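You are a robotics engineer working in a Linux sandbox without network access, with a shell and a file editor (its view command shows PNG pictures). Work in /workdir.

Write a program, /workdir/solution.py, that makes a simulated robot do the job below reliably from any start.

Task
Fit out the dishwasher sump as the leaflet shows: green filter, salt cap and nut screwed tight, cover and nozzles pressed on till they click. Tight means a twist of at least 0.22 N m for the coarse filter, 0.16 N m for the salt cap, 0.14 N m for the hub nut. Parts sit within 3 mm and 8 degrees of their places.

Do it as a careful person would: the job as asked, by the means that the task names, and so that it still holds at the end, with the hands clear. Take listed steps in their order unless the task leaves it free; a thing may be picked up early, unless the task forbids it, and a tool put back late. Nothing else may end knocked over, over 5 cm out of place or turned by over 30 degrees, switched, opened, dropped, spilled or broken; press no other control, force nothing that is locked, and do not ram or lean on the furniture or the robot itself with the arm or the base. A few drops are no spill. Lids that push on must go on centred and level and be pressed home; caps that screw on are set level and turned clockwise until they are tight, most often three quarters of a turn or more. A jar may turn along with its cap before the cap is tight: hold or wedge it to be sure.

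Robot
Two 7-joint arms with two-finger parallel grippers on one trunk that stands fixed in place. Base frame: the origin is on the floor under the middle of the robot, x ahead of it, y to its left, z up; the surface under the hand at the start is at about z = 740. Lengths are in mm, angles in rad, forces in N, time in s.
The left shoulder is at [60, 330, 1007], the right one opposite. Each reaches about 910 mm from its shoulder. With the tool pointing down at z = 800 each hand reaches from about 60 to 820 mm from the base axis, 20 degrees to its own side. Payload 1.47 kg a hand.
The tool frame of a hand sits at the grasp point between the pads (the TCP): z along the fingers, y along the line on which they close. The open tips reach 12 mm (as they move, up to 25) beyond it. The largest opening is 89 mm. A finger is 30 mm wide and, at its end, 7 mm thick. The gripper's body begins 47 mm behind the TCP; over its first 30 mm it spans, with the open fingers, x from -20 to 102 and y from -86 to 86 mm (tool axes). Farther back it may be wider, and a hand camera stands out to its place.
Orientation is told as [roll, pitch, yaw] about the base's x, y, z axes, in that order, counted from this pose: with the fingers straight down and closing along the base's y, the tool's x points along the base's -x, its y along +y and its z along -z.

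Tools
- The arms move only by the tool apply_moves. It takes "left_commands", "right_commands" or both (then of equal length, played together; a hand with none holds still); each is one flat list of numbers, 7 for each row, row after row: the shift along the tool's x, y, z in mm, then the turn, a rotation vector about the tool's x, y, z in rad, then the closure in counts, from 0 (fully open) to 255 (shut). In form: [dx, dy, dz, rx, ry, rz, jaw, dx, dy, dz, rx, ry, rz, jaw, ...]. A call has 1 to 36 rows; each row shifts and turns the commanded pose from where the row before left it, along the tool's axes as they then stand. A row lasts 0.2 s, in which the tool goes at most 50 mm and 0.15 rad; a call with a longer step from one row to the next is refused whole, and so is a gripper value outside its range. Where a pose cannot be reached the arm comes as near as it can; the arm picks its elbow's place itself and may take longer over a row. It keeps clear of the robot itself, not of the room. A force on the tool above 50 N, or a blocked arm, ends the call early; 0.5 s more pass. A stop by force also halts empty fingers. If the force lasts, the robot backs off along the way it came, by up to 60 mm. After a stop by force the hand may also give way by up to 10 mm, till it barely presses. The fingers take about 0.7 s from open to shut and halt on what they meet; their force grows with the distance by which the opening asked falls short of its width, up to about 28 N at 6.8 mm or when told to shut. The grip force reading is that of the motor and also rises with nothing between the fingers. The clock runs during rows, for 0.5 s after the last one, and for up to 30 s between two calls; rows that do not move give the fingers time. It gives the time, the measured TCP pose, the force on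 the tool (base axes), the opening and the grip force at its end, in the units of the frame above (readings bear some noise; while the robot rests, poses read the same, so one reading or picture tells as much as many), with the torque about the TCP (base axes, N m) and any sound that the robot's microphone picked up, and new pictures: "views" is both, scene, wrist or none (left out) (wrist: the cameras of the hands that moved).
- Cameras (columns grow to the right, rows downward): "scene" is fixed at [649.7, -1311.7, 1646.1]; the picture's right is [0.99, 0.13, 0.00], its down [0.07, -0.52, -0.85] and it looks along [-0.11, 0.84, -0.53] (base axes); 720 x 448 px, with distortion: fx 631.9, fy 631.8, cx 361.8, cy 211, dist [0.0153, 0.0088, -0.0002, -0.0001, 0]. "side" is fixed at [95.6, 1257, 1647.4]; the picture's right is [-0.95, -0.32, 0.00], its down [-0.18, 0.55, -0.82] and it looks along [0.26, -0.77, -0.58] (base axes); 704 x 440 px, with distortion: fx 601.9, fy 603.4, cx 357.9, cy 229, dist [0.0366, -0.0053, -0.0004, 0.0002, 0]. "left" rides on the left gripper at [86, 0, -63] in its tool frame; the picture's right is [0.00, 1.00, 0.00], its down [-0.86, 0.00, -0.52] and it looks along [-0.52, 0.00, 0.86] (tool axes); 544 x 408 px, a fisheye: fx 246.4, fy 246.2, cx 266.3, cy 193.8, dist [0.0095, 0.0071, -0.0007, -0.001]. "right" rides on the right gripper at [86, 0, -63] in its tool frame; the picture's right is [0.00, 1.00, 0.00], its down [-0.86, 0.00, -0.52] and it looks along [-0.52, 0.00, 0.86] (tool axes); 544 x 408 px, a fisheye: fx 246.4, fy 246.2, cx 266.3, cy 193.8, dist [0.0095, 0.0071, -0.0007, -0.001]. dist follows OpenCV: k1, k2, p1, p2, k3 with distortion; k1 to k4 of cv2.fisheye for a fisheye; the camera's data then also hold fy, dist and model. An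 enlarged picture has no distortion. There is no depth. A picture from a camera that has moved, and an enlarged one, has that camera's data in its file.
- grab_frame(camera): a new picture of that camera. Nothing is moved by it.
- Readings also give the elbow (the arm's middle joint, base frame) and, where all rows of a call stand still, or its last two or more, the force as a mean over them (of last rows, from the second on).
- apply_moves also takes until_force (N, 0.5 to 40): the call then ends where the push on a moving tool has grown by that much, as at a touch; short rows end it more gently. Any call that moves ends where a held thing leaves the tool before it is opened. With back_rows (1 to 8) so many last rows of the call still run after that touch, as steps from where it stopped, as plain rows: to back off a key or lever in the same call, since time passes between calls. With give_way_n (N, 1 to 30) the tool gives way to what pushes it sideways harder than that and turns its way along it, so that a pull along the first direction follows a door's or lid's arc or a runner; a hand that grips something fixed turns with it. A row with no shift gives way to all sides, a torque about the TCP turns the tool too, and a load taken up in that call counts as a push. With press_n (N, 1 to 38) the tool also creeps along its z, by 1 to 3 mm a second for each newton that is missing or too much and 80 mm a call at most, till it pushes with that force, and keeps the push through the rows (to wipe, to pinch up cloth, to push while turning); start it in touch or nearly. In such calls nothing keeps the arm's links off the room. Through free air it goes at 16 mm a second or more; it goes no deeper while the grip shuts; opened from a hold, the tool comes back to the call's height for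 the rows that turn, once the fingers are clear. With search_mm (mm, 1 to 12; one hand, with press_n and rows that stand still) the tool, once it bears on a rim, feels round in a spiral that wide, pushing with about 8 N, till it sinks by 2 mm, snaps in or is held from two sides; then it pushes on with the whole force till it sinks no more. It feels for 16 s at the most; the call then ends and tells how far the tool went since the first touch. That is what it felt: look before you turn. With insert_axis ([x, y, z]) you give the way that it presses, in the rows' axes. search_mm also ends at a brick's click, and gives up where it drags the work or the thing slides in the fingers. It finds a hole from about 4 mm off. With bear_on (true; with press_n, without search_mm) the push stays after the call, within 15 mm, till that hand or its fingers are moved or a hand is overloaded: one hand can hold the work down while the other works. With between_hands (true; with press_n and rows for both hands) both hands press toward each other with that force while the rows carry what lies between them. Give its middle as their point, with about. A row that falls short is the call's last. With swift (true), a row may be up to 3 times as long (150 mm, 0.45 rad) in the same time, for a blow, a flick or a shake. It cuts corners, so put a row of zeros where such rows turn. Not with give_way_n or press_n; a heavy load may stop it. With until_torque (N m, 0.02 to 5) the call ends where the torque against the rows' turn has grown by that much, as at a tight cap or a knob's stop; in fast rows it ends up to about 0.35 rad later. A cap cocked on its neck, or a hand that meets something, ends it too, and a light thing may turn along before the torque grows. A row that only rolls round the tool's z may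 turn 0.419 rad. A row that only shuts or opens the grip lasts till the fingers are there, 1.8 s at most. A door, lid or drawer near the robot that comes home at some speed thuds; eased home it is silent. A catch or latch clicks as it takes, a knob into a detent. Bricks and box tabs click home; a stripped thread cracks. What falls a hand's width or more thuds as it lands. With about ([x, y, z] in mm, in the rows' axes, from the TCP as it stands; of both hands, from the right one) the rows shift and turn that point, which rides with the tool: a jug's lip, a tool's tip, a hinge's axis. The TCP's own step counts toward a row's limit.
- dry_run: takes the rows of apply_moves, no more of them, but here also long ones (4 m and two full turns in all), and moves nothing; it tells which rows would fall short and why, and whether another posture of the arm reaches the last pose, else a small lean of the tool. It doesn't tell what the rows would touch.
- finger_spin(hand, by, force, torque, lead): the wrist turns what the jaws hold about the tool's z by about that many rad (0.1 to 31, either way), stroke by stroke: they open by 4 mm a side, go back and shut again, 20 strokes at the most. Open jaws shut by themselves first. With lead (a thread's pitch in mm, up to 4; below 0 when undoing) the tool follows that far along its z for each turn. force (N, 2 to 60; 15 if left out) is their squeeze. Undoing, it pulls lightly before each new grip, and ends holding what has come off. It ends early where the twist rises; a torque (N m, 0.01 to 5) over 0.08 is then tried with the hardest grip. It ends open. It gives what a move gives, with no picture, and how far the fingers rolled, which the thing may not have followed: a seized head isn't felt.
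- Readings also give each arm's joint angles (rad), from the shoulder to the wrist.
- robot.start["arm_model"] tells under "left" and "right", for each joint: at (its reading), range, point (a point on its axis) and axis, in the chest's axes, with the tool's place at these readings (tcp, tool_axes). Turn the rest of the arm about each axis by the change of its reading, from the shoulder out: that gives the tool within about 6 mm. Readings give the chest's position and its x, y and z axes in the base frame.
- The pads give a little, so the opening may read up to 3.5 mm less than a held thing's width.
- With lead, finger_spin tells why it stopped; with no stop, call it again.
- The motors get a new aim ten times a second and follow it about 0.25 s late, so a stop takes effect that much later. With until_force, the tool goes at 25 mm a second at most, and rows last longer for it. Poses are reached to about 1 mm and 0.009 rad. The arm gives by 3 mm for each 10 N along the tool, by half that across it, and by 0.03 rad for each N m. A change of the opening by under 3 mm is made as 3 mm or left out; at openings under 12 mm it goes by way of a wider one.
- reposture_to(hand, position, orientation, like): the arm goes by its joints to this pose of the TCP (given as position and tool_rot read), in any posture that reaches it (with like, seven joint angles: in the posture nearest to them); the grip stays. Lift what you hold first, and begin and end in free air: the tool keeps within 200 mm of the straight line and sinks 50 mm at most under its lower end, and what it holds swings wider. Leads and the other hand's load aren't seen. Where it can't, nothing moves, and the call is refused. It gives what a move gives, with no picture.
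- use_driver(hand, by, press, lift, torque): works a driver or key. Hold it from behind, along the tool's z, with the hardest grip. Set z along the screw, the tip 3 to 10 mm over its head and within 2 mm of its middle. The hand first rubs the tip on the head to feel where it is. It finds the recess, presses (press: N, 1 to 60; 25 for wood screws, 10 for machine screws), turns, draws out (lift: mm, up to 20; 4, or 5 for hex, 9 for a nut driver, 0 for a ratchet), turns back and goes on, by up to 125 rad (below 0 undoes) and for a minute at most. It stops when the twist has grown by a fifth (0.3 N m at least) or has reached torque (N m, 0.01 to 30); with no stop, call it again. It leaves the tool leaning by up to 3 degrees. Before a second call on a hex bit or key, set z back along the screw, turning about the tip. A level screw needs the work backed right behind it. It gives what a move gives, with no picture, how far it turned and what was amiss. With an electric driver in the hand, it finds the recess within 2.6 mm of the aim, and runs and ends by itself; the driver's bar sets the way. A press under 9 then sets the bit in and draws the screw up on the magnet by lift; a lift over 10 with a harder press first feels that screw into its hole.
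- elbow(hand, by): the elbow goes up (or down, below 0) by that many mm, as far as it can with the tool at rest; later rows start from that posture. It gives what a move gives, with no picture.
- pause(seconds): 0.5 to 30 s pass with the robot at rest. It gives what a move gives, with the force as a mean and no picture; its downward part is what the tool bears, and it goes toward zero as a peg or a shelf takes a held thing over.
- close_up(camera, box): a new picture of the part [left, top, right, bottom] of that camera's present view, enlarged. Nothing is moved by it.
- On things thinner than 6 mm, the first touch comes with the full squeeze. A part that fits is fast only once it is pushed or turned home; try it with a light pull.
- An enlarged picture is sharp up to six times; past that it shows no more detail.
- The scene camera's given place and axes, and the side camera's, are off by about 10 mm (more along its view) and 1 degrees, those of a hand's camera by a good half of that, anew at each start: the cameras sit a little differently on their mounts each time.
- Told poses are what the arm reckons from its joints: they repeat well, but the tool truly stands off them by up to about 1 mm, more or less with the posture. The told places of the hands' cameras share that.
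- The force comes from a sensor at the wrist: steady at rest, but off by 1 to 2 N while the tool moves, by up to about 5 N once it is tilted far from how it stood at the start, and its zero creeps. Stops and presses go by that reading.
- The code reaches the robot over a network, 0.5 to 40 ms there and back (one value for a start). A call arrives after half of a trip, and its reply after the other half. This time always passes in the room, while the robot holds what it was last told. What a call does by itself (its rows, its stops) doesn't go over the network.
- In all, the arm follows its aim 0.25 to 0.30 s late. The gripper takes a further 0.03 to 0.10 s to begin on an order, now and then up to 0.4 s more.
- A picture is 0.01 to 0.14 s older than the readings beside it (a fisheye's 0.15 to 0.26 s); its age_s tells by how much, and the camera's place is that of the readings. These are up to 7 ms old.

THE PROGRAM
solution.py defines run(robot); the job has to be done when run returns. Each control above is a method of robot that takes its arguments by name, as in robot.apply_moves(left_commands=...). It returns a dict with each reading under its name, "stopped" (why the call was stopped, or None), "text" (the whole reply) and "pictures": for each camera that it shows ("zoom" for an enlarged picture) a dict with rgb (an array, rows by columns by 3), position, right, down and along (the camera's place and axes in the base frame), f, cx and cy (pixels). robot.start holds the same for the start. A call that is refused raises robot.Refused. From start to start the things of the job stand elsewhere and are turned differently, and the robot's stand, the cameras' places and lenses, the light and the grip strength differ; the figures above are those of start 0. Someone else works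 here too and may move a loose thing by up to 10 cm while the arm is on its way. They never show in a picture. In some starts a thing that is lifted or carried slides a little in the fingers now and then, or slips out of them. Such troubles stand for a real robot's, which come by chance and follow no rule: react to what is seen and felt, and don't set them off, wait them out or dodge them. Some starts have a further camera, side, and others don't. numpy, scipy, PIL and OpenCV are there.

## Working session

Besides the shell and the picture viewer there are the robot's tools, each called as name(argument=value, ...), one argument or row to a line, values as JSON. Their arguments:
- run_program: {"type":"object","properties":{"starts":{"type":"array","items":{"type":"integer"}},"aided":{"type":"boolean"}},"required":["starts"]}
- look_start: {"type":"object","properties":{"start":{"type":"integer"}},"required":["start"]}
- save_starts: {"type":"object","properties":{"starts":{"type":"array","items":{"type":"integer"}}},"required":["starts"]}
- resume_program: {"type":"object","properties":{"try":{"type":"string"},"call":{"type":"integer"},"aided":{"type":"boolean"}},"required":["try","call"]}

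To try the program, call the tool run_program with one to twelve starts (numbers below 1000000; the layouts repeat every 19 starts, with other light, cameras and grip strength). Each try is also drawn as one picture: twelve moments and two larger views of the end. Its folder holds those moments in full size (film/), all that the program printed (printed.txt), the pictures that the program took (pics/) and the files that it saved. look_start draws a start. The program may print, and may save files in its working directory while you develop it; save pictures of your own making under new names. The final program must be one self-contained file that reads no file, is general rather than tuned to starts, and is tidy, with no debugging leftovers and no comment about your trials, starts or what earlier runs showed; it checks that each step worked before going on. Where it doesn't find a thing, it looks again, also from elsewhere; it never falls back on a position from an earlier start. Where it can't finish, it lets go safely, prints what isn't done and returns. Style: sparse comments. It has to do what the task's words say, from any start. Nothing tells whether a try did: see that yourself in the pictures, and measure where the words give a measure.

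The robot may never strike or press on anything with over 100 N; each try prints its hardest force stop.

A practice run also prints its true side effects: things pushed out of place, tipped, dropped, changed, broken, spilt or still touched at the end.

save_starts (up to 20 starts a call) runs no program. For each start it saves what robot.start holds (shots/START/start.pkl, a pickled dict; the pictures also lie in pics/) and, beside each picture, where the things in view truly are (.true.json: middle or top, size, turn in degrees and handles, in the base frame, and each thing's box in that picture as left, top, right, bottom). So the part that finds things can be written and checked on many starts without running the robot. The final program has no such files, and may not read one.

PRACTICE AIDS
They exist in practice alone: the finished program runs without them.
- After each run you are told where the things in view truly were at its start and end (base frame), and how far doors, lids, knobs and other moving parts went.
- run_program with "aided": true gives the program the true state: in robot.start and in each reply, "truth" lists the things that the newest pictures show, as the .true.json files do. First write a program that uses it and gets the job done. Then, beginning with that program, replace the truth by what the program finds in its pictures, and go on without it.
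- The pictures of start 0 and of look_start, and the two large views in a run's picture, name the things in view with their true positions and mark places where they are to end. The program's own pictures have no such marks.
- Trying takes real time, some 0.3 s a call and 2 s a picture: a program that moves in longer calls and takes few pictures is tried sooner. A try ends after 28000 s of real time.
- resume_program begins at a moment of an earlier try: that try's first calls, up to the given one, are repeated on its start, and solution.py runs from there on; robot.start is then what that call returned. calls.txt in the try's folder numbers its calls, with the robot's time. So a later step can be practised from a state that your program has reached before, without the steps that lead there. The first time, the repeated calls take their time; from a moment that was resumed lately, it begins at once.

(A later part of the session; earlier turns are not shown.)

View /tmp/m.png

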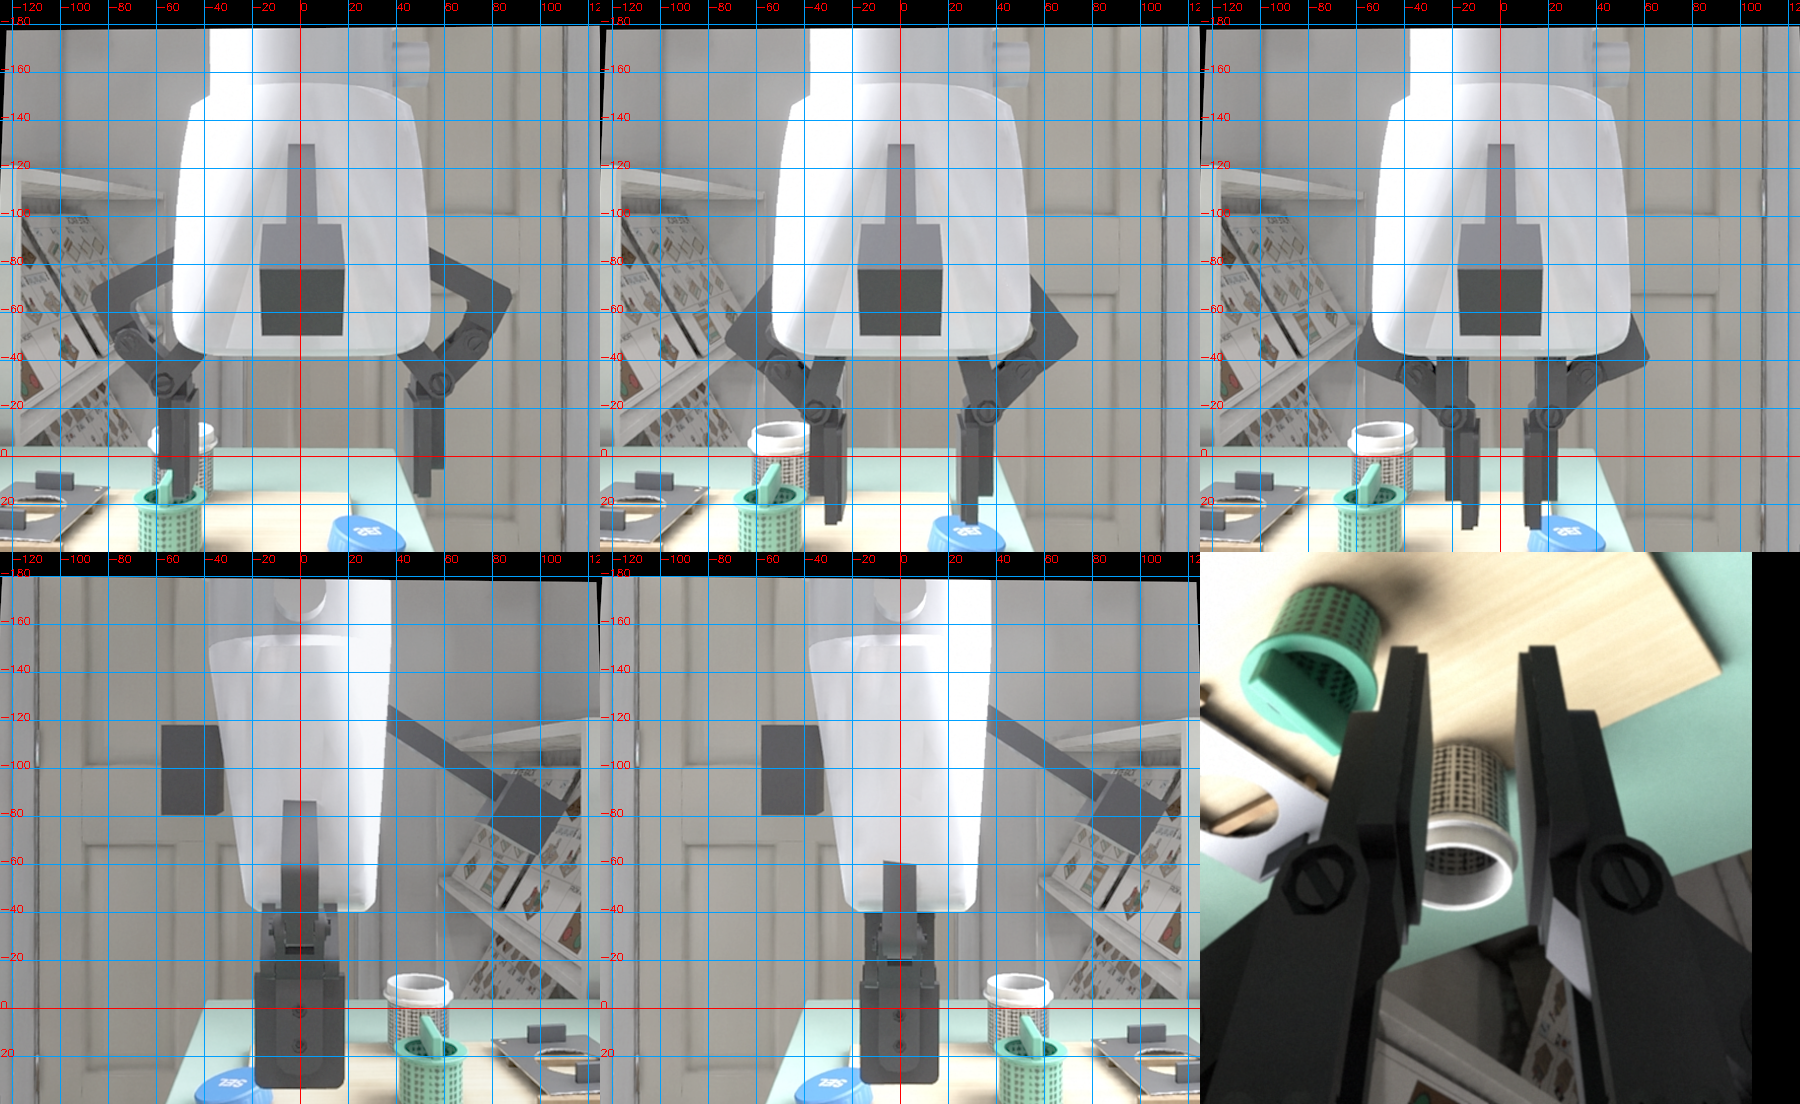

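```bash
cd /workdir && ls -la . dev src
```

```text
.:
total 48
drwxr-xr-x  8 agent agent 4096 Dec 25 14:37 .
drwxr-xr-x 22 root  root  4096 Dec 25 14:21 ..
drwxr-xr-x  2 agent agent 4096 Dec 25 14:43 dev
drwxr-xr-x  2 agent agent 4096 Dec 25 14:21 pics
-rwxr-xr-x  1 agent agent  116 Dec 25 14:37 py
drwxr-xr-x  9 agent agent 4096 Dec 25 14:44 runs
drwxr-xr-x 21 agent agent 4096 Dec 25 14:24 shots
-rw-r--r--  1 agent agent 6241 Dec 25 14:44 solution.py
drwxr-xr-x  2 agent agent 4096 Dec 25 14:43 src
drwxr-xr-x  3 agent agent 4096 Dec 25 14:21 start0

dev:
total 44
drwxr-xr-x 2 agent agent 4096 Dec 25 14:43 .
drwxr-xr-x 8 agent agent 4096 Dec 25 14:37 ..
-rw-r--r-- 1 agent agent  601 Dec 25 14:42 fix0.pkl
-rw-r--r-- 1 agent agent 3648 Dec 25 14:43 g_parts.py
-rw-r--r-- 1 agent agent 1750 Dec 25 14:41 g_sump.py
-rw-r--r-- 1 agent agent 4825 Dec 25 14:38 geo.py
-rw-r--r-- 1 agent agent 3126 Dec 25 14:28 lib0.py
-rw-r--r-- 1 agent agent 5489 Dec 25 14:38 lib1.py
-rw-r--r-- 1 agent agent 1086 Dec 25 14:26 mont.py

src:
total 16
drwxr-xr-x 2 agent agent 4096 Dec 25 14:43 .
drwxr-xr-x 8 agent agent 4096 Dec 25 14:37 ..
-rw-r--r-- 1 agent agent 7366 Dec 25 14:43 a_geom.py
```

```bash
cd /workdir && cat dev/lib1.py src/a_geom.py
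```

```text
import numpy as np, cv2, time, pickle
from scipy.spatial.transform import Rotation as Rot
np.set_printoptions(precision=3,suppress=True,linewidth=200)
R0=np.diag([-1.,1.,-1.])
def rpy2R(r): return Rot.from_euler('xyz',r).as_matrix()@R0
def R2rpy(R): return Rot.from_matrix(R@R0.T).as_euler('xyz')
def expm(v): return cv2.Rodrigues(np.asarray(v,float))[0]
def logm(R): return Rot.from_matrix(R).as_rotvec()
def Rz(a): return expm([0,0,a])
def Ry(a): return expm([0,a,0])
def Rx(a): return expm([a,0,0])
CAM_P=np.array([86.,0,-63]); CAM_A=np.array([-0.5165,0,0.8563])
class Kin:
    def __init__(s,m,chest):
        s.at=np.array(m['at']); s.lo,s.hi=np.array(m['range']).T
        s.ax=np.array(m['axis']); s.ax/=np.linalg.norm(s.ax,axis=1)[:,None]
        s.pt=np.array(m['point'])+chest; s.tcp=np.array(m['tcp'])+chest; s.R=Rot.from_matrix(np.array(m['tool_axes']).T).as_matrix()
        s.sg=np.sign(s.ax[0][2])
    def fk(s,q):
        R=np.eye(3);t=np.zeros(3);P=np.zeros((7,3));A=np.zeros((7,3))
        for i in range(7):
            P[i]=R@s.pt[i]+t;A[i]=R@s.ax[i]
            Ri=expm(s.ax[i]*(q[i]-s.at[i]))
            t=t+R@(s.pt[i]-Ri@s.pt[i]);R=R@Ri
        return R@s.tcp+t,R@s.R,P,A
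    def ik(s,p,R,q):
        q=np.array(q,float)
        for it in range(40):
            p0,Rq,P,A=s.fk(q)
            e=np.r_[(p-p0)/300,cv2.Rodrigues(R@Rq.T)[0].ravel()]
            if np.abs(e).max()<2e-4: break
            J=np.c_[np.cross(A,p0-P)/300,A].T
            J[:,2]*=0.05
            d=J.T@np.linalg.solve(J@J.T+1e-4*np.eye(6),e); d[2]*=0.05
            q+=d*min(1,0.5/np.abs(d).max())
        else: return None
        q=(q+np.pi)%(2*np.pi)-np.pi
        return q
    def best(s,p,R):
        w=p-R[:,2]*200-s.pt[0]; az=np.arctan2(w[1],w[0])
        out=[]
        for j5 in (0.,1.2,-1.2):
            q=np.array([s.sg*az,0.2,0,1.6,j5,1.3,0])
            Rq=s.fk(q)[1]; M=Rq.T@R
            q[6]=s.sg*np.arctan2(M[1,0]-M[0,1],M[0,0]+M[1,1])
            q=s.ik(p,R,q)
            if q is not None:
                m=np.minimum(q-s.lo,s.hi-q).min()
                if m>0.1: return q
        return None
class Bot:
    def __init__(s,robot):
        s.r=robot; s.jaw={'left':0,'right':0}
        s.state=dict(robot.start)
        s.k={h:Kin(robot.start['arm_model'][h],np.array(robot.start['chest position'])) for h in s.jaw} if 'arm_model' in robot.start else None
    def upd(s,r):
        s.state.update(r); return r
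    def pose(s,h):
        return np.array(s.state[h+'_position']),rpy2R(s.state[h+'_tool_rot'])
    def rows(s,p,R,p1,R1,jaw,step=45,ang=0.14,n=None):
        rv=logm(R.T@R1)
        n=n or max(1,int(np.ceil(max(np.linalg.norm(p1-p)/step,np.linalg.norm(rv)/ang))))
        return [list((R@expm(rv*i/n)).T@(p1-p)/n)+list(rv/n)+[jaw] for i in range(n)]
    def raw(s,h,rows,views='none',**kw):
        return s.upd(s.r.apply_moves(**{h+'_commands':[float(x) for q in rows for x in q]},views=views,**kw))
    def move(s,h,p1,R1=None,jaw=None,views='none',step=45,**kw):
        p,R=s.pose(h)
        if R1 is None: R1=R
        if jaw is not None: s.jaw[h]=jaw
        rows=s.rows(p,R,np.array(p1,float),R1,s.jaw[h],step)
        while rows:
            part,rows=rows[:36],rows[36:]
            r=s.raw(h,part,views if not rows else 'none',**kw)
            if r['stopped']: break
        return r
    def grip(s,h,jaw):
        s.jaw[h]=jaw
        return s.raw(h,[[0]*6+[jaw]])
    def goto(s,h,p,R):
        q=s.k[h].best(np.array(p,float),R)
        if q is None: print('no ik',h,np.round(p)); return None
        t=s.state['time']
        try: r=s.upd(s.r.reposture_to(hand=h,position=[float(x) for x in p],orientation=[float(x) for x in R2rpy(R)],like=[float(x) for x in q]))
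        except s.r.Refused as e:
            print('refused',h,np.round(p),e); return None
        p1,R1=s.pose(h)
        VERB and print(h,'goto',np.round(p),'err',np.round(p1-p,1),logm(R.T@R1),r['stopped'],np.round(q,2),np.round(s.state[h+'_joint angles']-q,2),'t',round(r['time']-t,1))
        return r
VERB=False;VERB2=False
def fish(pic,P):
    d=np.asarray(P,float)-pic['position']
    x,y,z=d@pic['right'],d@pic['down'],d@pic['along']
    r=np.hypot(x,y)+1e-9; t=np.arctan2(r,z); k=pic['dist']
    td=t*(1+k[0]*t**2+k[1]*t**4+k[2]*t**6+k[3]*t**8)
    return np.array([pic['cx']+pic['f']*td*x/r,pic['cy']+pic['fy']*td*y/r])
def look(b,h,P,dist,yaw=0,tilt=0,size=60,off=0.,tag='',zmin=870):
    R=Rz(yaw)@Ry(-tilt)@R0
    a=R@Ry(off)@CAM_A
    p=np.array(P,float)-a*dist-R@CAM_P
    if p[2]<zmin: print('low',p); return None
    if b.goto(h,p,R) is None: return None
    p0=b.pose(h)[0]; b.upd(b.r.pause(seconds=1.0)); p1=b.pose(h)[0]
    if VERB2: b.upd(b.r.pause(seconds=1.0)); print(p0-p,p1-p0,b.pose(h)[0]-p1)
    return zoom(b,h,P,size,tag)
def zoom(b,h,P,size,tag='',cam=None):
    p1,R1=b.pose(h)
    pic=dict(b.r.start['pictures'][h]); pic['position']=p1+R1@CAM_P; pic['along']=R1@CAM_A; pic['right']=R1[:,1]; pic['down']=np.cross(pic['along'],pic['right'])
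    c=fish(pic,P); w=246*np.arctan(size/np.linalg.norm(P-pic['position']))
    box=[max(0,c[0]-w),max(0,c[1]-w),min(543,c[0]+w),min(407,c[1]+w)]
    r=b.r.close_up(camera=h,box=[int(x) for x in box])
    z=r['pictures']['zoom']
    LOG.append(dict(h=h,pic=z,p=p1,R=R1,q=b.state[h+'_joint angles'],P=np.array(P),tag=tag,w=b.state[h+'_gripper_width'],state={k:v for k,v in b.state.items() if k not in('pictures','arm_model','text')}))
    return z
LOG=[]
def dump():
    pickle.dump(LOG,open('log.pkl','wb'))
import itertools

import cv2
import numpy as np
from scipy.spatial.transform import Rotation

X, Y, Z = np.eye(3)
DOWN = np.diag([-1.0, 1.0, -1.0])


def unit(v):
    v = np.asarray(v, float)
    return v / (np.linalg.norm(v, axis=-1, keepdims=True) + 1e-12)


def norm(v):
    return float(np.linalg.norm(v))


def turn(v):
    return cv2.Rodrigues(np.asarray(v, float))[0]


def turn_of(R):
    return Rotation.from_matrix(R).as_rotvec()


def angle(a, b):
    return float(np.arccos(np.clip(unit(a) @ unit(b), -1, 1)))


def swing(a, b):
    """The shortest rotation that takes direction a to direction b."""
    axis = np.cross(a, b)
    if norm(axis) < 1e-9:
        axis = np.cross(a, X if abs(a[0]) < 0.9 else Y)
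    return turn(unit(axis) * angle(a, b))


def heading(a):
    return np.array([np.cos(a), np.sin(a), 0.0])


def wrap(a, period=2 * np.pi):
    return (a + period / 2) % period - period / 2


class Pose:
    def __init__(self, p=(0, 0, 0), R=None):
        self.p = np.array(p, float)
        self.R = np.eye(3) if R is None else np.array(R, float)

    def __matmul__(self, other):
        return Pose(self(other.p), self.R @ other.R)

    def __call__(self, points):
        return np.asarray(points, float) @ self.R.T + self.p

    def __add__(self, shift):
        return Pose(self.p + shift, self.R)

    def local(self, points):
        return (np.asarray(points, float) - self.p) @ self.R

    def inv(self):
        return Pose(-self.R.T @ self.p, self.R.T)

    def turned(self, R, about):
        return Pose(about + R @ (self.p - about), R @ self.R)

    @property
    def axis(self):
        return self.R[:, 2]

    @property
    def yaw(self):
        return float(np.arctan2(self.R[1, 0], self.R[0, 0]))


def polygon_distance(corners, u, v):
    """Signed distance of the points (u, v) from a polygon, negative inside."""
    nearest = np.full(u.shape, np.inf)
    inside = np.zeros(u.shape, bool)
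    for (au, av), (bu, bv) in zip(corners, np.roll(corners, -1, 0)):
        du, dv, pu, pv = bu - au, bv - av, u - au, v - av
        if dv:
            inside ^= ((av > v) != (bv > v)) & (pu < pv * du / dv)
        t = np.clip((pu * du + pv * dv) / (du * du + dv * dv + 1e-12), 0, 1)
        nearest = np.minimum(nearest, (pu - t * du) ** 2 + (pv - t * dv) ** 2)
    return np.where(inside, -1, 1) * np.sqrt(nearest)


def segment(a, b, step):
    a, b = np.asarray(a, float), np.asarray(b, float)
    n = max(1, int(norm(b - a) / step + 0.37))
    return a + np.outer((np.arange(n) + 0.5) / n, b - a), np.tile(unit(b - a), (n, 1))


def circle(at, r, step):
    a = np.linspace(0, 2 * np.pi, max(10, int(2 * np.pi * r / step)), endpoint=False)
    ring = np.c_[np.cos(a), np.sin(a), 0 * a]
    return np.asarray(at, float) + r * ring, np.cross(Z, ring)


class Turned:
    """A solid of revolution, from its (radius, height) outline; `dull` corners show no edge."""

    def __init__(self, outline, at=(0, 0, 0), dull=()):
        self.outline, self.at, self.dull = np.array(outline, float), np.array(at, float), dull
        self.section = self.outline.copy()
        if self.outline[0, 0] == 0:
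            self.section = np.r_[self.outline[1:-1], self.outline[-2:0:-1] * [-1, 1]]

    def distance(self, points):
        q = points - self.at
        return polygon_distance(self.section, np.hypot(q[..., 0], q[..., 1]), q[..., 2])

    def creases(self, step):
        return [circle(self.at + z * Z, r, step) for i, (r, z) in enumerate(self.outline)
                if r > 0 and i not in self.dull]

    def limbs(self, eye, step):
        e = eye - self.at
        found = []
        for (r1, z1), (r2, z2) in zip(self.outline, self.outline[1:]):
            if z2 - z1 < 1.5 or min(r1, r2) == 0:
                continue
            c = (r1 + (r2 - r1) / (z2 - z1) * (e[2] - z1)) / (np.hypot(e[0], e[1]) + 1e-9)
            for side in (-1, 1) if abs(c) < 0.97 else ():
                u = heading(np.arctan2(e[1], e[0]) + side * np.arccos(c))
                found.append(segment(self.at + r1 * u + z1 * Z, self.at + r2 * u + z2 * Z, step / 2))
        return found


class Slab:
    """A polygon extruded along z; `bevel` draws its edges in as rounding does."""

    def __init__(self, outline, bottom, top, bevel=0.0, posts=True):
        self.outline, self.bottom, self.top = np.array(outline, float), bottom, top
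        self.bevel, self.posts = bevel, posts

    def distance(self, points):
        side = polygon_distance(self.outline, points[..., 0], points[..., 1])
        flat = np.maximum(self.bottom - points[..., 2], points[..., 2] - self.top)
        return np.hypot(np.maximum(side, 0), np.maximum(flat, 0)) + np.minimum(np.maximum(side, flat), 0)

    def creases(self, step):
        found = []
        for a, b in zip(self.outline, np.roll(self.outline, -1, 0)):
            found += [segment([*a, z], [*b, z], step) for z in (self.bottom, self.top)]
            if self.posts and self.top - self.bottom > 3:
                found.append(segment([*a, self.bottom], [*a, self.top], step))
        return found

    def limbs(self, eye, step):
        return []


def block(centre, size, bottom, top, yaw=0.0):
    corners = np.array([[-1, -1], [1, -1], [1, 1], [-1, 1]]) * np.array(size) / 2 + centre
    return Slab(corners @ turn(yaw * Z)[:2, :2].T, bottom, top)


def bore(x, y, r, bottom, top):
    return Turned([(0, bottom), (r, bottom), (r, top), (0, top)], (x, y, 0))


class Shape:
    """Solids less round holes, with the edges that a camera sees of them."""

    def __init__(self, solids, holes=(), step=2.0):
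        self.solids, self.holes, self.step = solids, holes, step
        lines = [line for solid in solids for line in solid.creases(step)]
        lines += [circle((x, y, top), r, step / 2) for x, y, r, _, top in holes]
        self.points, self.tangents = (np.concatenate(part) for part in zip(*lines))
        self.centre = (self.points.min(0) + self.points.max(0)) / 2
        self.radius = float(np.linalg.norm(self.points - self.centre, axis=1).max())

    def distance(self, points):
        d = np.min([solid.distance(points) for solid in self.solids], 0)
        for x, y, r, bottom, top in self.holes:
            cut = np.maximum(np.hypot(points[..., 0] - x, points[..., 1] - y) - r,
                             np.maximum(bottom - points[..., 2], points[..., 2] - top - 1))
            d = np.maximum(d, -cut)
        return d

    def edges(self, eye):
        lines = [(self.points, self.tangents)]
        lines += [line for solid in self.solids for line in solid.limbs(eye, self.step)]
        return tuple(np.concatenate(part) for part in zip(*lines))

    def hides(self, points, eye):
        """Which points lie behind this shape; all in the shape's own frame."""
        rays = unit(eye - points)
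        reach = np.linalg.norm(eye - points, axis=1)
        t = np.full(len(points), 0.5)
        hidden = np.zeros(len(points), bool)
        live = np.arange(len(points))
        for _ in range(40):
            d = self.distance(points[live] + t[live, None] * rays[live])
            hidden[live[d < -0.08]] = True
            t[live] += np.maximum(d, np.minimum(0.3 + 0.15 * t[live], 2.5))
            live = live[(d >= -0.08) & (t[live] < reach[live]) & (d < 2 * self.radius + 200)]
            if not len(live):
                break
        return hidden
```

```bash
cd /workdir && cat dev/geo.py dev/g_sump.py dev/g_parts.py dev/mont.py
```

```text
# dev: parametrised geometry fitting
import sys,pickle
sys.path.insert(0,'/workdir/src'); sys.path.insert(0,'/workdir/dev')
from a_geom import *
from mont import mont
np.set_printoptions(precision=2,suppress=True,linewidth=200)
CAM_P=np.array([86.,0,-63]); CAM_A=unit([-0.5165,0,0.8563])
MOUNT=Pose(CAM_P,np.c_[Y,np.cross(CAM_A,Y),CAM_A])
class V:
    def __init__(s,e,fix):
        z=e['pic']; s.e=e; s.h=e['h']; s.fix=fix
        Rc=Rotation.from_matrix(np.c_[z['right'],z['down'],z['along']]).as_matrix()
        s.tool=Pose(z["position"],Rc)@MOUNT.inv()
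        s.told=Pose(z['position'],Rc)
        s.f=z['f']; s.c=np.array([z['cx'],z['cy']]); s.rgb=z['rgb']
        s.img=cv2.GaussianBlur(np.sqrt(z['rgb'].astype(np.float32)+8)*16,(0,0),0.8)
        s.own=Pose()
    @property
    def cam(s): return s.own@s.tool@MOUNT@s.fix[s.h]
    def proj(s,P):
        q=s.cam.local(P); return s.f*s.fix.get(s.h+'f',1)*q[...,:2]/q[...,2:]+s.c
    def back(s,u,z):
        d=s.cam.R@np.r_[(np.array(u)-s.c)/s.f,1]; return s.cam.p+d*(z-s.cam.p[2])/d[2]
def match(v,P,T,sig):
    u=v.proj(P); t=unit(v.proj(P+0.01*T)-u); n=np.c_[t[:,1],-t[:,0]]
    G=np.stack([((v.proj(P+0.01*e)-u)*n).sum(1)/0.01 for e in np.eye(3)],1)
    sc=np.linalg.norm(G,axis=1)
    K=int(min(60,max(4,2.5*sig*sc.mean()))); ks=np.arange(-K-1,K+2)
    prof=0
    for o in (-2,0,2):
        m=(u[:,None]+ks[None,:,None]*n[:,None]+o*t[:,None]).astype(np.float32)
        prof=prof+cv2.remap(v.img,m,None,cv2.INTER_LINEAR,borderMode=cv2.BORDER_REPLICATE)/3
    g=np.linalg.norm(prof[:,2:]-prof[:,:-2],axis=2)/2
    pk=(g[:,1:-1]>=g[:,:-2])&(g[:,1:-1]>g[:,2:])
    off=0.5*(g[:,:-2]-g[:,2:])/np.minimum(g[:,:-2]-2*g[:,1:-1]+g[:,2:],-1e-6)
    d=(ks[2:-2]+np.clip(off,-.5,.5))/sc[:,None]; gg=g[:,1:-1]
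    st=gg**2/(gg**2+16)*pk
    s=st*np.exp(-d**2/2/sig**2)
    k=s.argmax(1); i=np.arange(len(P))
    ok=(u>5).all(1)&(u<np.array(v.img.shape[1::-1])-5).all(1)
    return d[i,k],s[i,k]*ok,G/sc[:,None]
def draw(v,shape,pose,zoom=1):
    im=cv2.resize(v.rgb[:,:,::-1],None,fx=zoom,fy=zoom,interpolation=cv2.INTER_CUBIC)
    eye=pose.local(v.cam.p); P,T=shape.edges(eye); P=P[~shape.hides(P,eye)]
    for u in v.proj(pose(P)): cv2.circle(im,tuple(int(x) for x in ((u+0.5)*zoom-0.5)*16),14,(255,0,255),-1,cv2.LINE_AA,4)
    return im
def fitgeo(make,par,pose,views,sigs=(3,2,1.2,0.8,0.5,0.4,0.3,0.3,0.3),free=None,dof=(0,1,2,3,4,5),cam=False,own=0,foc=False,prior=1.0):
    par=dict(par); par0=dict(par); names=[k for k in par if free is None or k in free]
    hands=sorted({v.h for v in views}) if cam else []
    for sig in sigs:
        sh=make(**par); var=[make(**{**par,k:par[k]+1e-5}) for k in names]
        N=6+len(names)+7*len(hands)+6*len(views)*bool(own); H=np.zeros((N,N)); b=np.zeros(N); res=[];ws=[]
        for iv,v in enumerate(views):
            eye=pose.local(v.cam.p); P,T=sh.edges(eye); vis=~sh.hides(P,eye)&(np.abs((unit(P-eye)*T).sum(1))<0.95)
            W=pose(P[vis]); d,w,g=match(v,W,T[vis]@pose.R.T,sig)
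            J=np.zeros((len(d),N)); c=pose(sh.centre)
            J[:,:3]=g; J[:,3:6]=np.cross(W-c,g)
            for i,s2 in enumerate(var):
                P2=s2.edges(eye)[0]
                if P2.shape==P.shape: J[:,6+i]=(((P2-P)[vis]/1e-5)@pose.R.T*g).sum(1)
            o=6+len(names)
            if cam:
                k=o+7*hands.index(v.h); gl=g@v.cam.R; q=v.cam.local(W)
                J[:,k:k+3]=-gl; J[:,k+3:k+6]=-np.cross(q,gl)
                if foc: J[:,k+6]=(gl[:,:2]*q[:,:2]).sum(1)
            if own:
                k=o+7*len(hands)+6*iv; J[:,k:k+3]=-g; J[:,k+3:k+6]=-np.cross(W-v.tool.p,g)
                lam=np.r_[[1/own**2]*3,[1/(own/400)**2]*3]*0.3
                H[range(k,k+6),range(k,k+6)]+=lam; b[k:k+6]-=lam*np.r_[v.own(v.tool.p)-v.tool.p,turn_of(v.own.R)]
            H+=J.T@(J*w[:,None]); b+=J.T@(w*d); res.append(d);ws.append(w)
        for i in range(6):
            H[i,i]+=1e-3 if i in dof else 1e12
        for i,k in enumerate(names):
            lam=prior*(1+30*sig**2 if sig>0.6 else 1)
            H[6+i,6+i]+=lam; b[6+i]-=prior*(par[k]-par0[k])*0.2
        H+=1e-6*np.eye(N)
        x=np.linalg.solve(H,b)
        pose=pose.turned(turn(x[3:6]),c)+x[:3]
        for i,k in enumerate(names): par[k]+=x[6+i]
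        for i,h in enumerate(hands):
            k=o+7*i; fx=views[0].fix; fx[h]=fx[h]@Pose(x[k:k+3],turn(x[k+3:k+6])); fx[h+'f']=fx.get(h+'f',1)+x[k+6]
        if own:
            for iv,v in enumerate(views):
                k=o+7*len(hands)+6*iv; v.own=(Pose().turned(turn(x[k+3:k+6]),v.tool.p)+x[k:k+3])@v.own
    d=np.concatenate(res);w=np.concatenate(ws)
    print('score %.3f rms %.3f'%(w.mean(),np.sqrt((w*d*d).sum()/w.sum())),'pose',pose.p,'axis',pose.axis,'yaw %.2f'%np.degrees(pose.yaw))
    return par,pose
def show(par): print({k:round(float(x),2) for k,x in par.items()})
from geo import *
def rrect(a,b,r,n=4):
    return [(sx*(a-r)+r*np.cos(t),sy*(b-r)+r*np.sin(t)) for k,(sx,sy) in enumerate([(1,1),(-1,1),(-1,-1),(1,-1)]) for t in k*np.pi/2+np.linspace(0,np.pi/2,n)]
def make(D,a,b,cr,dt,wx,wy,wr,vx,vy,vr,px,py,pro,pri,ph,sh,sr,sx,sy,sro,sri,sz,tx,ty,tr0,tr1,th,ur,uh,ax,ay,bx,by,qh,qr):
    pin=lambda x,y: Turned([(0,D),(qr,D),(qr,D+qh-1.2),(qr-1.2,D+qh),(0,D+qh)],(x,y,0))
    return Shape([Slab(rrect(a,b,cr,6),D-dt,D,posts=False),
      Turned([(pri,D),(pro,D),(pro,D+ph),(pri,D+ph)],(px,py,0)),
      Turned([(0,D),(sr,D),(sr,D+sh-.7),(sr-.7,D+sh),(0,D+sh)],(px,py,0)),
      Turned([(sri,D),(sro,D),(sro,D+sz-1),(sro-1,D+sz),(sri,D+sz)],(sx,sy,0)),
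      Turned([(0,D),(tr0,D),(tr1,th),(ur,th),(ur,uh-1.5),(ur-1.5,uh),(0,uh)],(tx,ty,0)),pin(ax,ay),pin(bx,by)],
      [(wx,wy,wr,5,D),(vx,vy,vr,D-12,D)],step=2.5)
par=dict(D=46,a=123,b=86,wx=-51,wy=-25,wr=27.3,vx=91,vy=-53,vr=10.5,px=37,py=-53,pro=20,pri=17.5,ph=9,sh=15,sr=2.5,sx=80,sy=41,sro=24.5,sri=20,sz=13,tx=0,ty=43,tr0=21,tr1=16,th=98,ur=9,uh=131,ax=-101,ay=-62,bx=-2,by=11,qh=9,qr=3)
if __name__=='__main__':
    fix={'left':Pose(),'right':Pose()}
    L=pickle.load(open('/workdir/runs/005_start0/log.pkl','rb'))
    vs=[V(e,fix) for e in L if e['tag']=='sump']
    pose=Pose((531,110,740),turn(-np.pi/2*Z))
    par,pose=fitgeo(make,par,pose,vs[:11],sigs=(6,5,4,3,3,2,2),free=['D','th','uh'],dof=(0,1,5),cam=True)
    show(par)
    par,pose=fitgeo(make,par,pose,vs,sigs=(2,2,2,1.5,1.5,1,1,1,.7,.7,.5,.5,.5),dof=(0,1,5),cam=True,prior=0.05)
    show(par); print(fix['left'].p,np.degrees(turn_of(fix['left'].R)))
    pickle.dump((par,pose,fix),open('/tmp/sump.pkl','wb'))
    mont([draw(vs[i],make(**par),pose) for i in (0,1,5,11,17,20)],'/tmp/m.png',3)
from geo import *
fix=pickle.load(open('/workdir/dev/fix0.pkl','rb'))
L=pickle.load(open('/workdir/runs/006_start0/log.pkl','rb'))
def valve(pr,pc,ph,fr,fh,ch,sr,sc,H): return Shape([Turned([(0,0),(pr-pc,0),(pr,pc),(pr,ph),(fr,ph),(fr,fh),(sr,ch),(sr,H-sc),(sr-sc,H),(0,H)])],step=1)
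def imp(dr,dh,hr,br,H,vr,vt,vh): return Shape([Turned([(br,0),(dr,0),(dr,dh),(hr,dh),(hr,H-.6),(hr-.6,H),(br,H)])]+[block(((vr+5)/2,0),(vr-5,vt),dh,vh,k*np.pi/3) for k in range(6)],step=1)
def plate(a,b,t,hr,qx,qy,qr,tx,tt,tl,H): return Shape([block((0,0),(2*a,2*b),0,t),block((tx,0),(tt,tl),t,H),block((-tx,0),(tt,tl),t,H)],[(0,0,hr,-1,t),(qx,qy,qr,-1,t),(-qx,-qy,qr,-1,t)],step=2)
def fine(br,f0,f1,fr,tr,ti,H): return Shape([Turned([(ti,0),(br,0),(br,f0),(fr,f0),(fr,f1),(tr,f1),(tr,H),(ti,H)])],step=1.5)
def cap(r,c,ch,H): return Shape([Turned([(0,0),(r,0),(r,H-ch),(r-c,H),(0,H)])],step=1.2)
def coarse(br,bc,f0,f1,fr,ti,hl,ht,H): return Shape([Turned([(0,0),(br-bc,0),(br,bc),(br,f0),(fr,f0),(fr,f1),(ti,f1),(ti,3),(0,3)]),block((0,0),(hl,ht),f1,H)],step=1.5)
def ring(ro,ri,c,H): return Shape([Turned([(ri,0),(ro,0),(ro,H-.5),(ro-.5,H),(ri+c,H),(ri,H-c)])],step=1)
def nozzle(sr,sc,sh,hr,hh,tr,H): return Shape([Turned([(0,0),(sr-sc,0),(sr,sc),(sr,sh),(hr,sh),(hr,hh),(tr,H),(0,H)])],step=.7)
def collar(ro,ri,H): return Shape([Turned([(ri,0),(ro,0),(ro,H),(ri,H)])],step=.7)
def arm(a,m,b,e,H,cr,h1,h2,h3,hr): return Shape([Slab([(a,-e),(a,e),(m,b),(-m,b),(-a,e),(-a,-e),(-m,-b),(m,-b)],0,H,posts=False)],[(0,0,cr,-1,H)]+[(s*x,0,hr,6,H) for s in (1,-1) for x in (h1,h2,h3)],step=2)
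def P(c,H,yaw=0,ax=Z): 
    R=swing(Z,unit(ax))@turn(np.radians(yaw)*Z); return Pose(np.array(c)-R[:,2]*H/2,R)
J={'valve':(valve,dict(pr=9.8,pc=1,ph=10,fr=13,fh=11.5,ch=14.5,sr=6.5,sc=1.4,H=28),P((650.5,222.5,753.5),28)),
'impeller':(imp,dict(dr=16,dh=2,hr=6,br=2.9,H=20,vr=15.5,vt=2,vh=12),P((677.5,384.5,757.5),20,147)),
'plate':(plate,dict(a=60,b=46,t=1.6,hr=28.5,qx=52,qy=37,qr=4,tx=46,tt=4,tl=36,H=18),P((627.5,494.5,763.5),18,-82)),
'fine':(fine,dict(br=27,f0=47,f1=50,fr=31,tr=27.5,ti=24,H=60),P((509.5,549.5,777.5),60)),
'cover':(cap,dict(r=23.5,c=1.2,ch=2.5,H=25),P((530.5,289.5,756.5),25,0,(0,-.2,1))),
'coarse':(coarse,dict(br=23.7,bc=1.5,f0=41,f1=44,fr=27.5,ti=20,hl=50,ht=8,H=60),P((500.5,430.5,777.5),60,-89)),
'salt':(cap,dict(r=28.5,c=1.5,ch=1.5,H=18),P((352.5,431.5,755.5),18,0,(-.25,0,1))),
'ring':(ring,dict(ro=16,ri=9.4,c=.8,H=5),P((522.5,-234,759),5)),
'nut':(cap,dict(r=15,c=1,ch=3,H=17),P((648.5,-141,758),17)),
'nozzle':(nozzle,dict(sr=5,sc=1,sh=8,hr=9,hh=18,tr=6,H=22),P((376.5,-36,751),22,0,heading(np.radians(153-90)))),
'arm':(arm,dict(a=149,m=20,b=22.5,e=12,H=16,cr=9.5,h1=55,h2=95,h3=135,hr=5.3),P((537.5,-347,758),16,16)),
}
if __name__=='__main__':
  ims=[]
  for n in sys.argv[1:]:
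    make,par,pose=J[n]
    vs=[V(e,fix) for e in L if e['tag']==n or n=='arm' and e['tag'].startswith('arm')]
    print(n)
    if n=='nozzle':
        best=None
        for a in range(0,360,45):
            _,p=fitgeo(make,par,P((376.5,-36,751),22,0,heading(np.radians(a))),vs[:3],sigs=(3,2,2,1,1,.5),free=[])
            s=sum(match(v,p(q[0]),q[1]@p.R.T,.4)[1].mean() for v in vs for q in [make(**par).edges(p.local(v.cam.p))])
            if best is None or s>best[0]: best=(s,p)
        pose=best[1]
    _,pose=fitgeo(make,par,pose,vs,sigs=(2.5,2,1.5,1.5,1,1,.7),free=[],own=.4)
    par,pose=fitgeo(make,par,pose,vs,sigs=(.7,.7,.5,.5,.4,.4,.3,.3,.3,.25),free=[k for k in par if k!='H'],own=.4,prior=.5)
    show(par)
    ims+=[draw(vs[i],make(**par),pose) for i in ((0,3) if n!='arm' else (2,12))]
  mont(ims,'/tmp/m.png',4,size=470,rot=True,label=False)
import sys,cv2,numpy as np
def mont(files,out,cols=3,rot=False,size=None,label=True):
    ims=[cv2.imread(f) if isinstance(f,str) else f for f in files]
    if rot: ims=[cv2.rotate(i,cv2.ROTATE_180) for i in ims]
    if size: ims=[cv2.resize(i,None,fx=size/max(i.shape[:2]),fy=size/max(i.shape[:2]),interpolation=cv2.INTER_AREA) for i in ims]
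    H=max(i.shape[0] for i in ims);W=max(i.shape[1] for i in ims)
    rows=(len(ims)+cols-1)//cols
    o=np.zeros((rows*H,cols*W,3),np.uint8)
    for k,i in enumerate(ims):
        y,x=k//cols*H,k%cols*W
        o[y:y+i.shape[0],x:x+i.shape[1]]=i
        if label:
            t=files[k].split('/')[-1][:-4] if isinstance(files[k],str) else str(k)
            cv2.putText(o,t,(x+3,y+14),0,0.45,(0,0,0),3);cv2.putText(o,t,(x+3,y+14),0,0.45,(0,255,255),1)
    cv2.imwrite(out,o)
if __name__=='__main__':
    a=sys.argv[1:]; kw={}
    while a[0].startswith('-'):
        if a[0]=='-r': kw['rot']=True; a=a[1:]
        elif a[0]=='-c': kw['cols']=int(a[1]); a=a[2:]
        elif a[0]=='-s': kw['size']=int(a[1]); a=a[2:]
    mont(a[1:],a[0],**kw)
```

```bash
cd /workdir && ls shots/0 shots/0/pics pics start0/pics; cat shots/0/pics/*scene.true.json | head -c 5000
```

```text
pics:

shots/0:
pics
start.pkl

shots/0/pics:
000_left.json
000_left.png
000_left.true.json
000_right.json
000_right.png
000_right.true.json
000_scene.json
000_scene.png
000_scene.true.json
000_side.json
000_side.png
000_side.true.json

start0/pics:
000_left.json
000_left.png
000_right.json
000_right.png
000_scene.json
000_scene.png
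000_side.json
000_side.png
{"time_s": 0.0, "things": [{"name": "dishwasher sump", "centre": [515.0, 110.0, 805.0], "size": [246.0, 200.0, 131.0], "yaw": -90.0, "tilt": 0, "foot_top_z": [740.0, 871.0], "box": [344, 190, 424, 260]}, {"name": "pump impeller", "centre": [676.0, 383.0, 758.0], "size": [32.0, 32.0, 20.0], "yaw": 147.0, "tilt": 0, "foot_top_z": [748.0, 768.0], "box": [440, 180, 451, 190]}, {"name": "check valve", "centre": [649.0, 221.0, 754.0], "size": [26.0, 26.0, 28.0], "yaw": 51.0, "tilt": 0, "foot_top_z": [740.0, 768.0], "box": [430, 207, 439, 217]}, {"name": "sieve plate", "centre": [626.0, 493.0, 764.0], "size": [120.0, 92.0, 18.0], "yaw": -82.0, "tilt": 0, "foot_top_z": [755.0, 773.0], "box": [415, 157, 447, 177]}, {"name": "fine filter", "centre": [508.0, 548.0, 778.0], "size": [62.0, 62.0, 60.0], "yaw": -13.0, "tilt": 0, "foot_top_z": [748.0, 808.0], "box": [387, 140, 405, 164]}, {"name": "bearing ring", "centre": [524.0, -235.0, 757.0], "size": [32.0, 32.0, 5.0], "yaw": -94.0, "tilt": 0, "foot_top_z": [755.0, 760.0], "box": [363, 303, 377, 314]}, {"name": "spare spray arm", "centre": [539.0, -348.0, 756.0], "size": [298.0, 45.0, 16.0], "yaw": 16.0, "tilt": 0, "foot_top_z": [748.0, 764.0], "box": [298, 332, 441, 357]}, {"name": "pump cover", "centre": [529.0, 288.0, 757.0], "size": [47.0, 47.0, 25.0], "yaw": 19.0, "tilt": 12, "foot_top_z": [739.0, 776.0], "box": [387, 188, 402, 193]}, {"name": "coarse filter", "centre": [499.0, 429.0, 778.0], "size": [55.0, 55.0, 60.0], "yaw": -89.0, "tilt": 0, "foot_top_z": [748.0, 808.0], "box": [381, 156, 398, 179]}, {"name": "salt cap", "centre": [351.0, 430.0, 756.0], "size": [57.0, 57.0, 18.0], "yaw": 144.0, "tilt": 14, "foot_top_z": [737.0, 774.0], "box": [334, 165, 352, 179]}, {"name": "hub nut", "centre": [650.0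, -142.0, 756.0], "size": [30.0, 30.0, 17.0], "yaw": -112.0, "tilt": 0, "foot_top_z": [748.0, 765.0], "box": [422, 283, 435, 296]}, {"name": "orange nozzle", "centre": [352.0, -96.0, 749.0], "size": [18.0, 18.0, 22.0], "yaw": 29.0, "tilt": 90, "foot_top_z": [737.0, 761.0], "box": [305, 266, 312, 274]}, {"name": "teal nozzle", "centre": [444.0, -60.0, 749.0], "size": [18.0, 18.0, 22.0], "yaw": 103.0, "tilt": 90, "foot_top_z": [738.0, 760.0], "box": [343, 260, 352, 267]}, {"name": "teal nozzle", "centre": [526.0, -45.0, 749.0], "size": [18.0, 18.0, 22.0], "yaw": -3.0, "tilt": 90, "foot_top_z": [739.0, 759.0], "box": [376, 259, 384, 267]}, {"name": "teal nozzle", "centre": [498.0, -159.0, 757.0], "size": [18.0, 18.0, 22.0], "yaw": -150.0, "tilt": 90, "foot_top_z": [748.0, 766.0], "box": [359, 282, 367, 291]}, {"name": "teal nozzle", "centre": [378.0, -37.0, 749.0], "size": [18.0, 18.0, 22.0], "yaw": 153.0, "tilt": 90, "foot_top_z": [738.0, 760.0], "box": [319, 252, 328, 261]}]}
```

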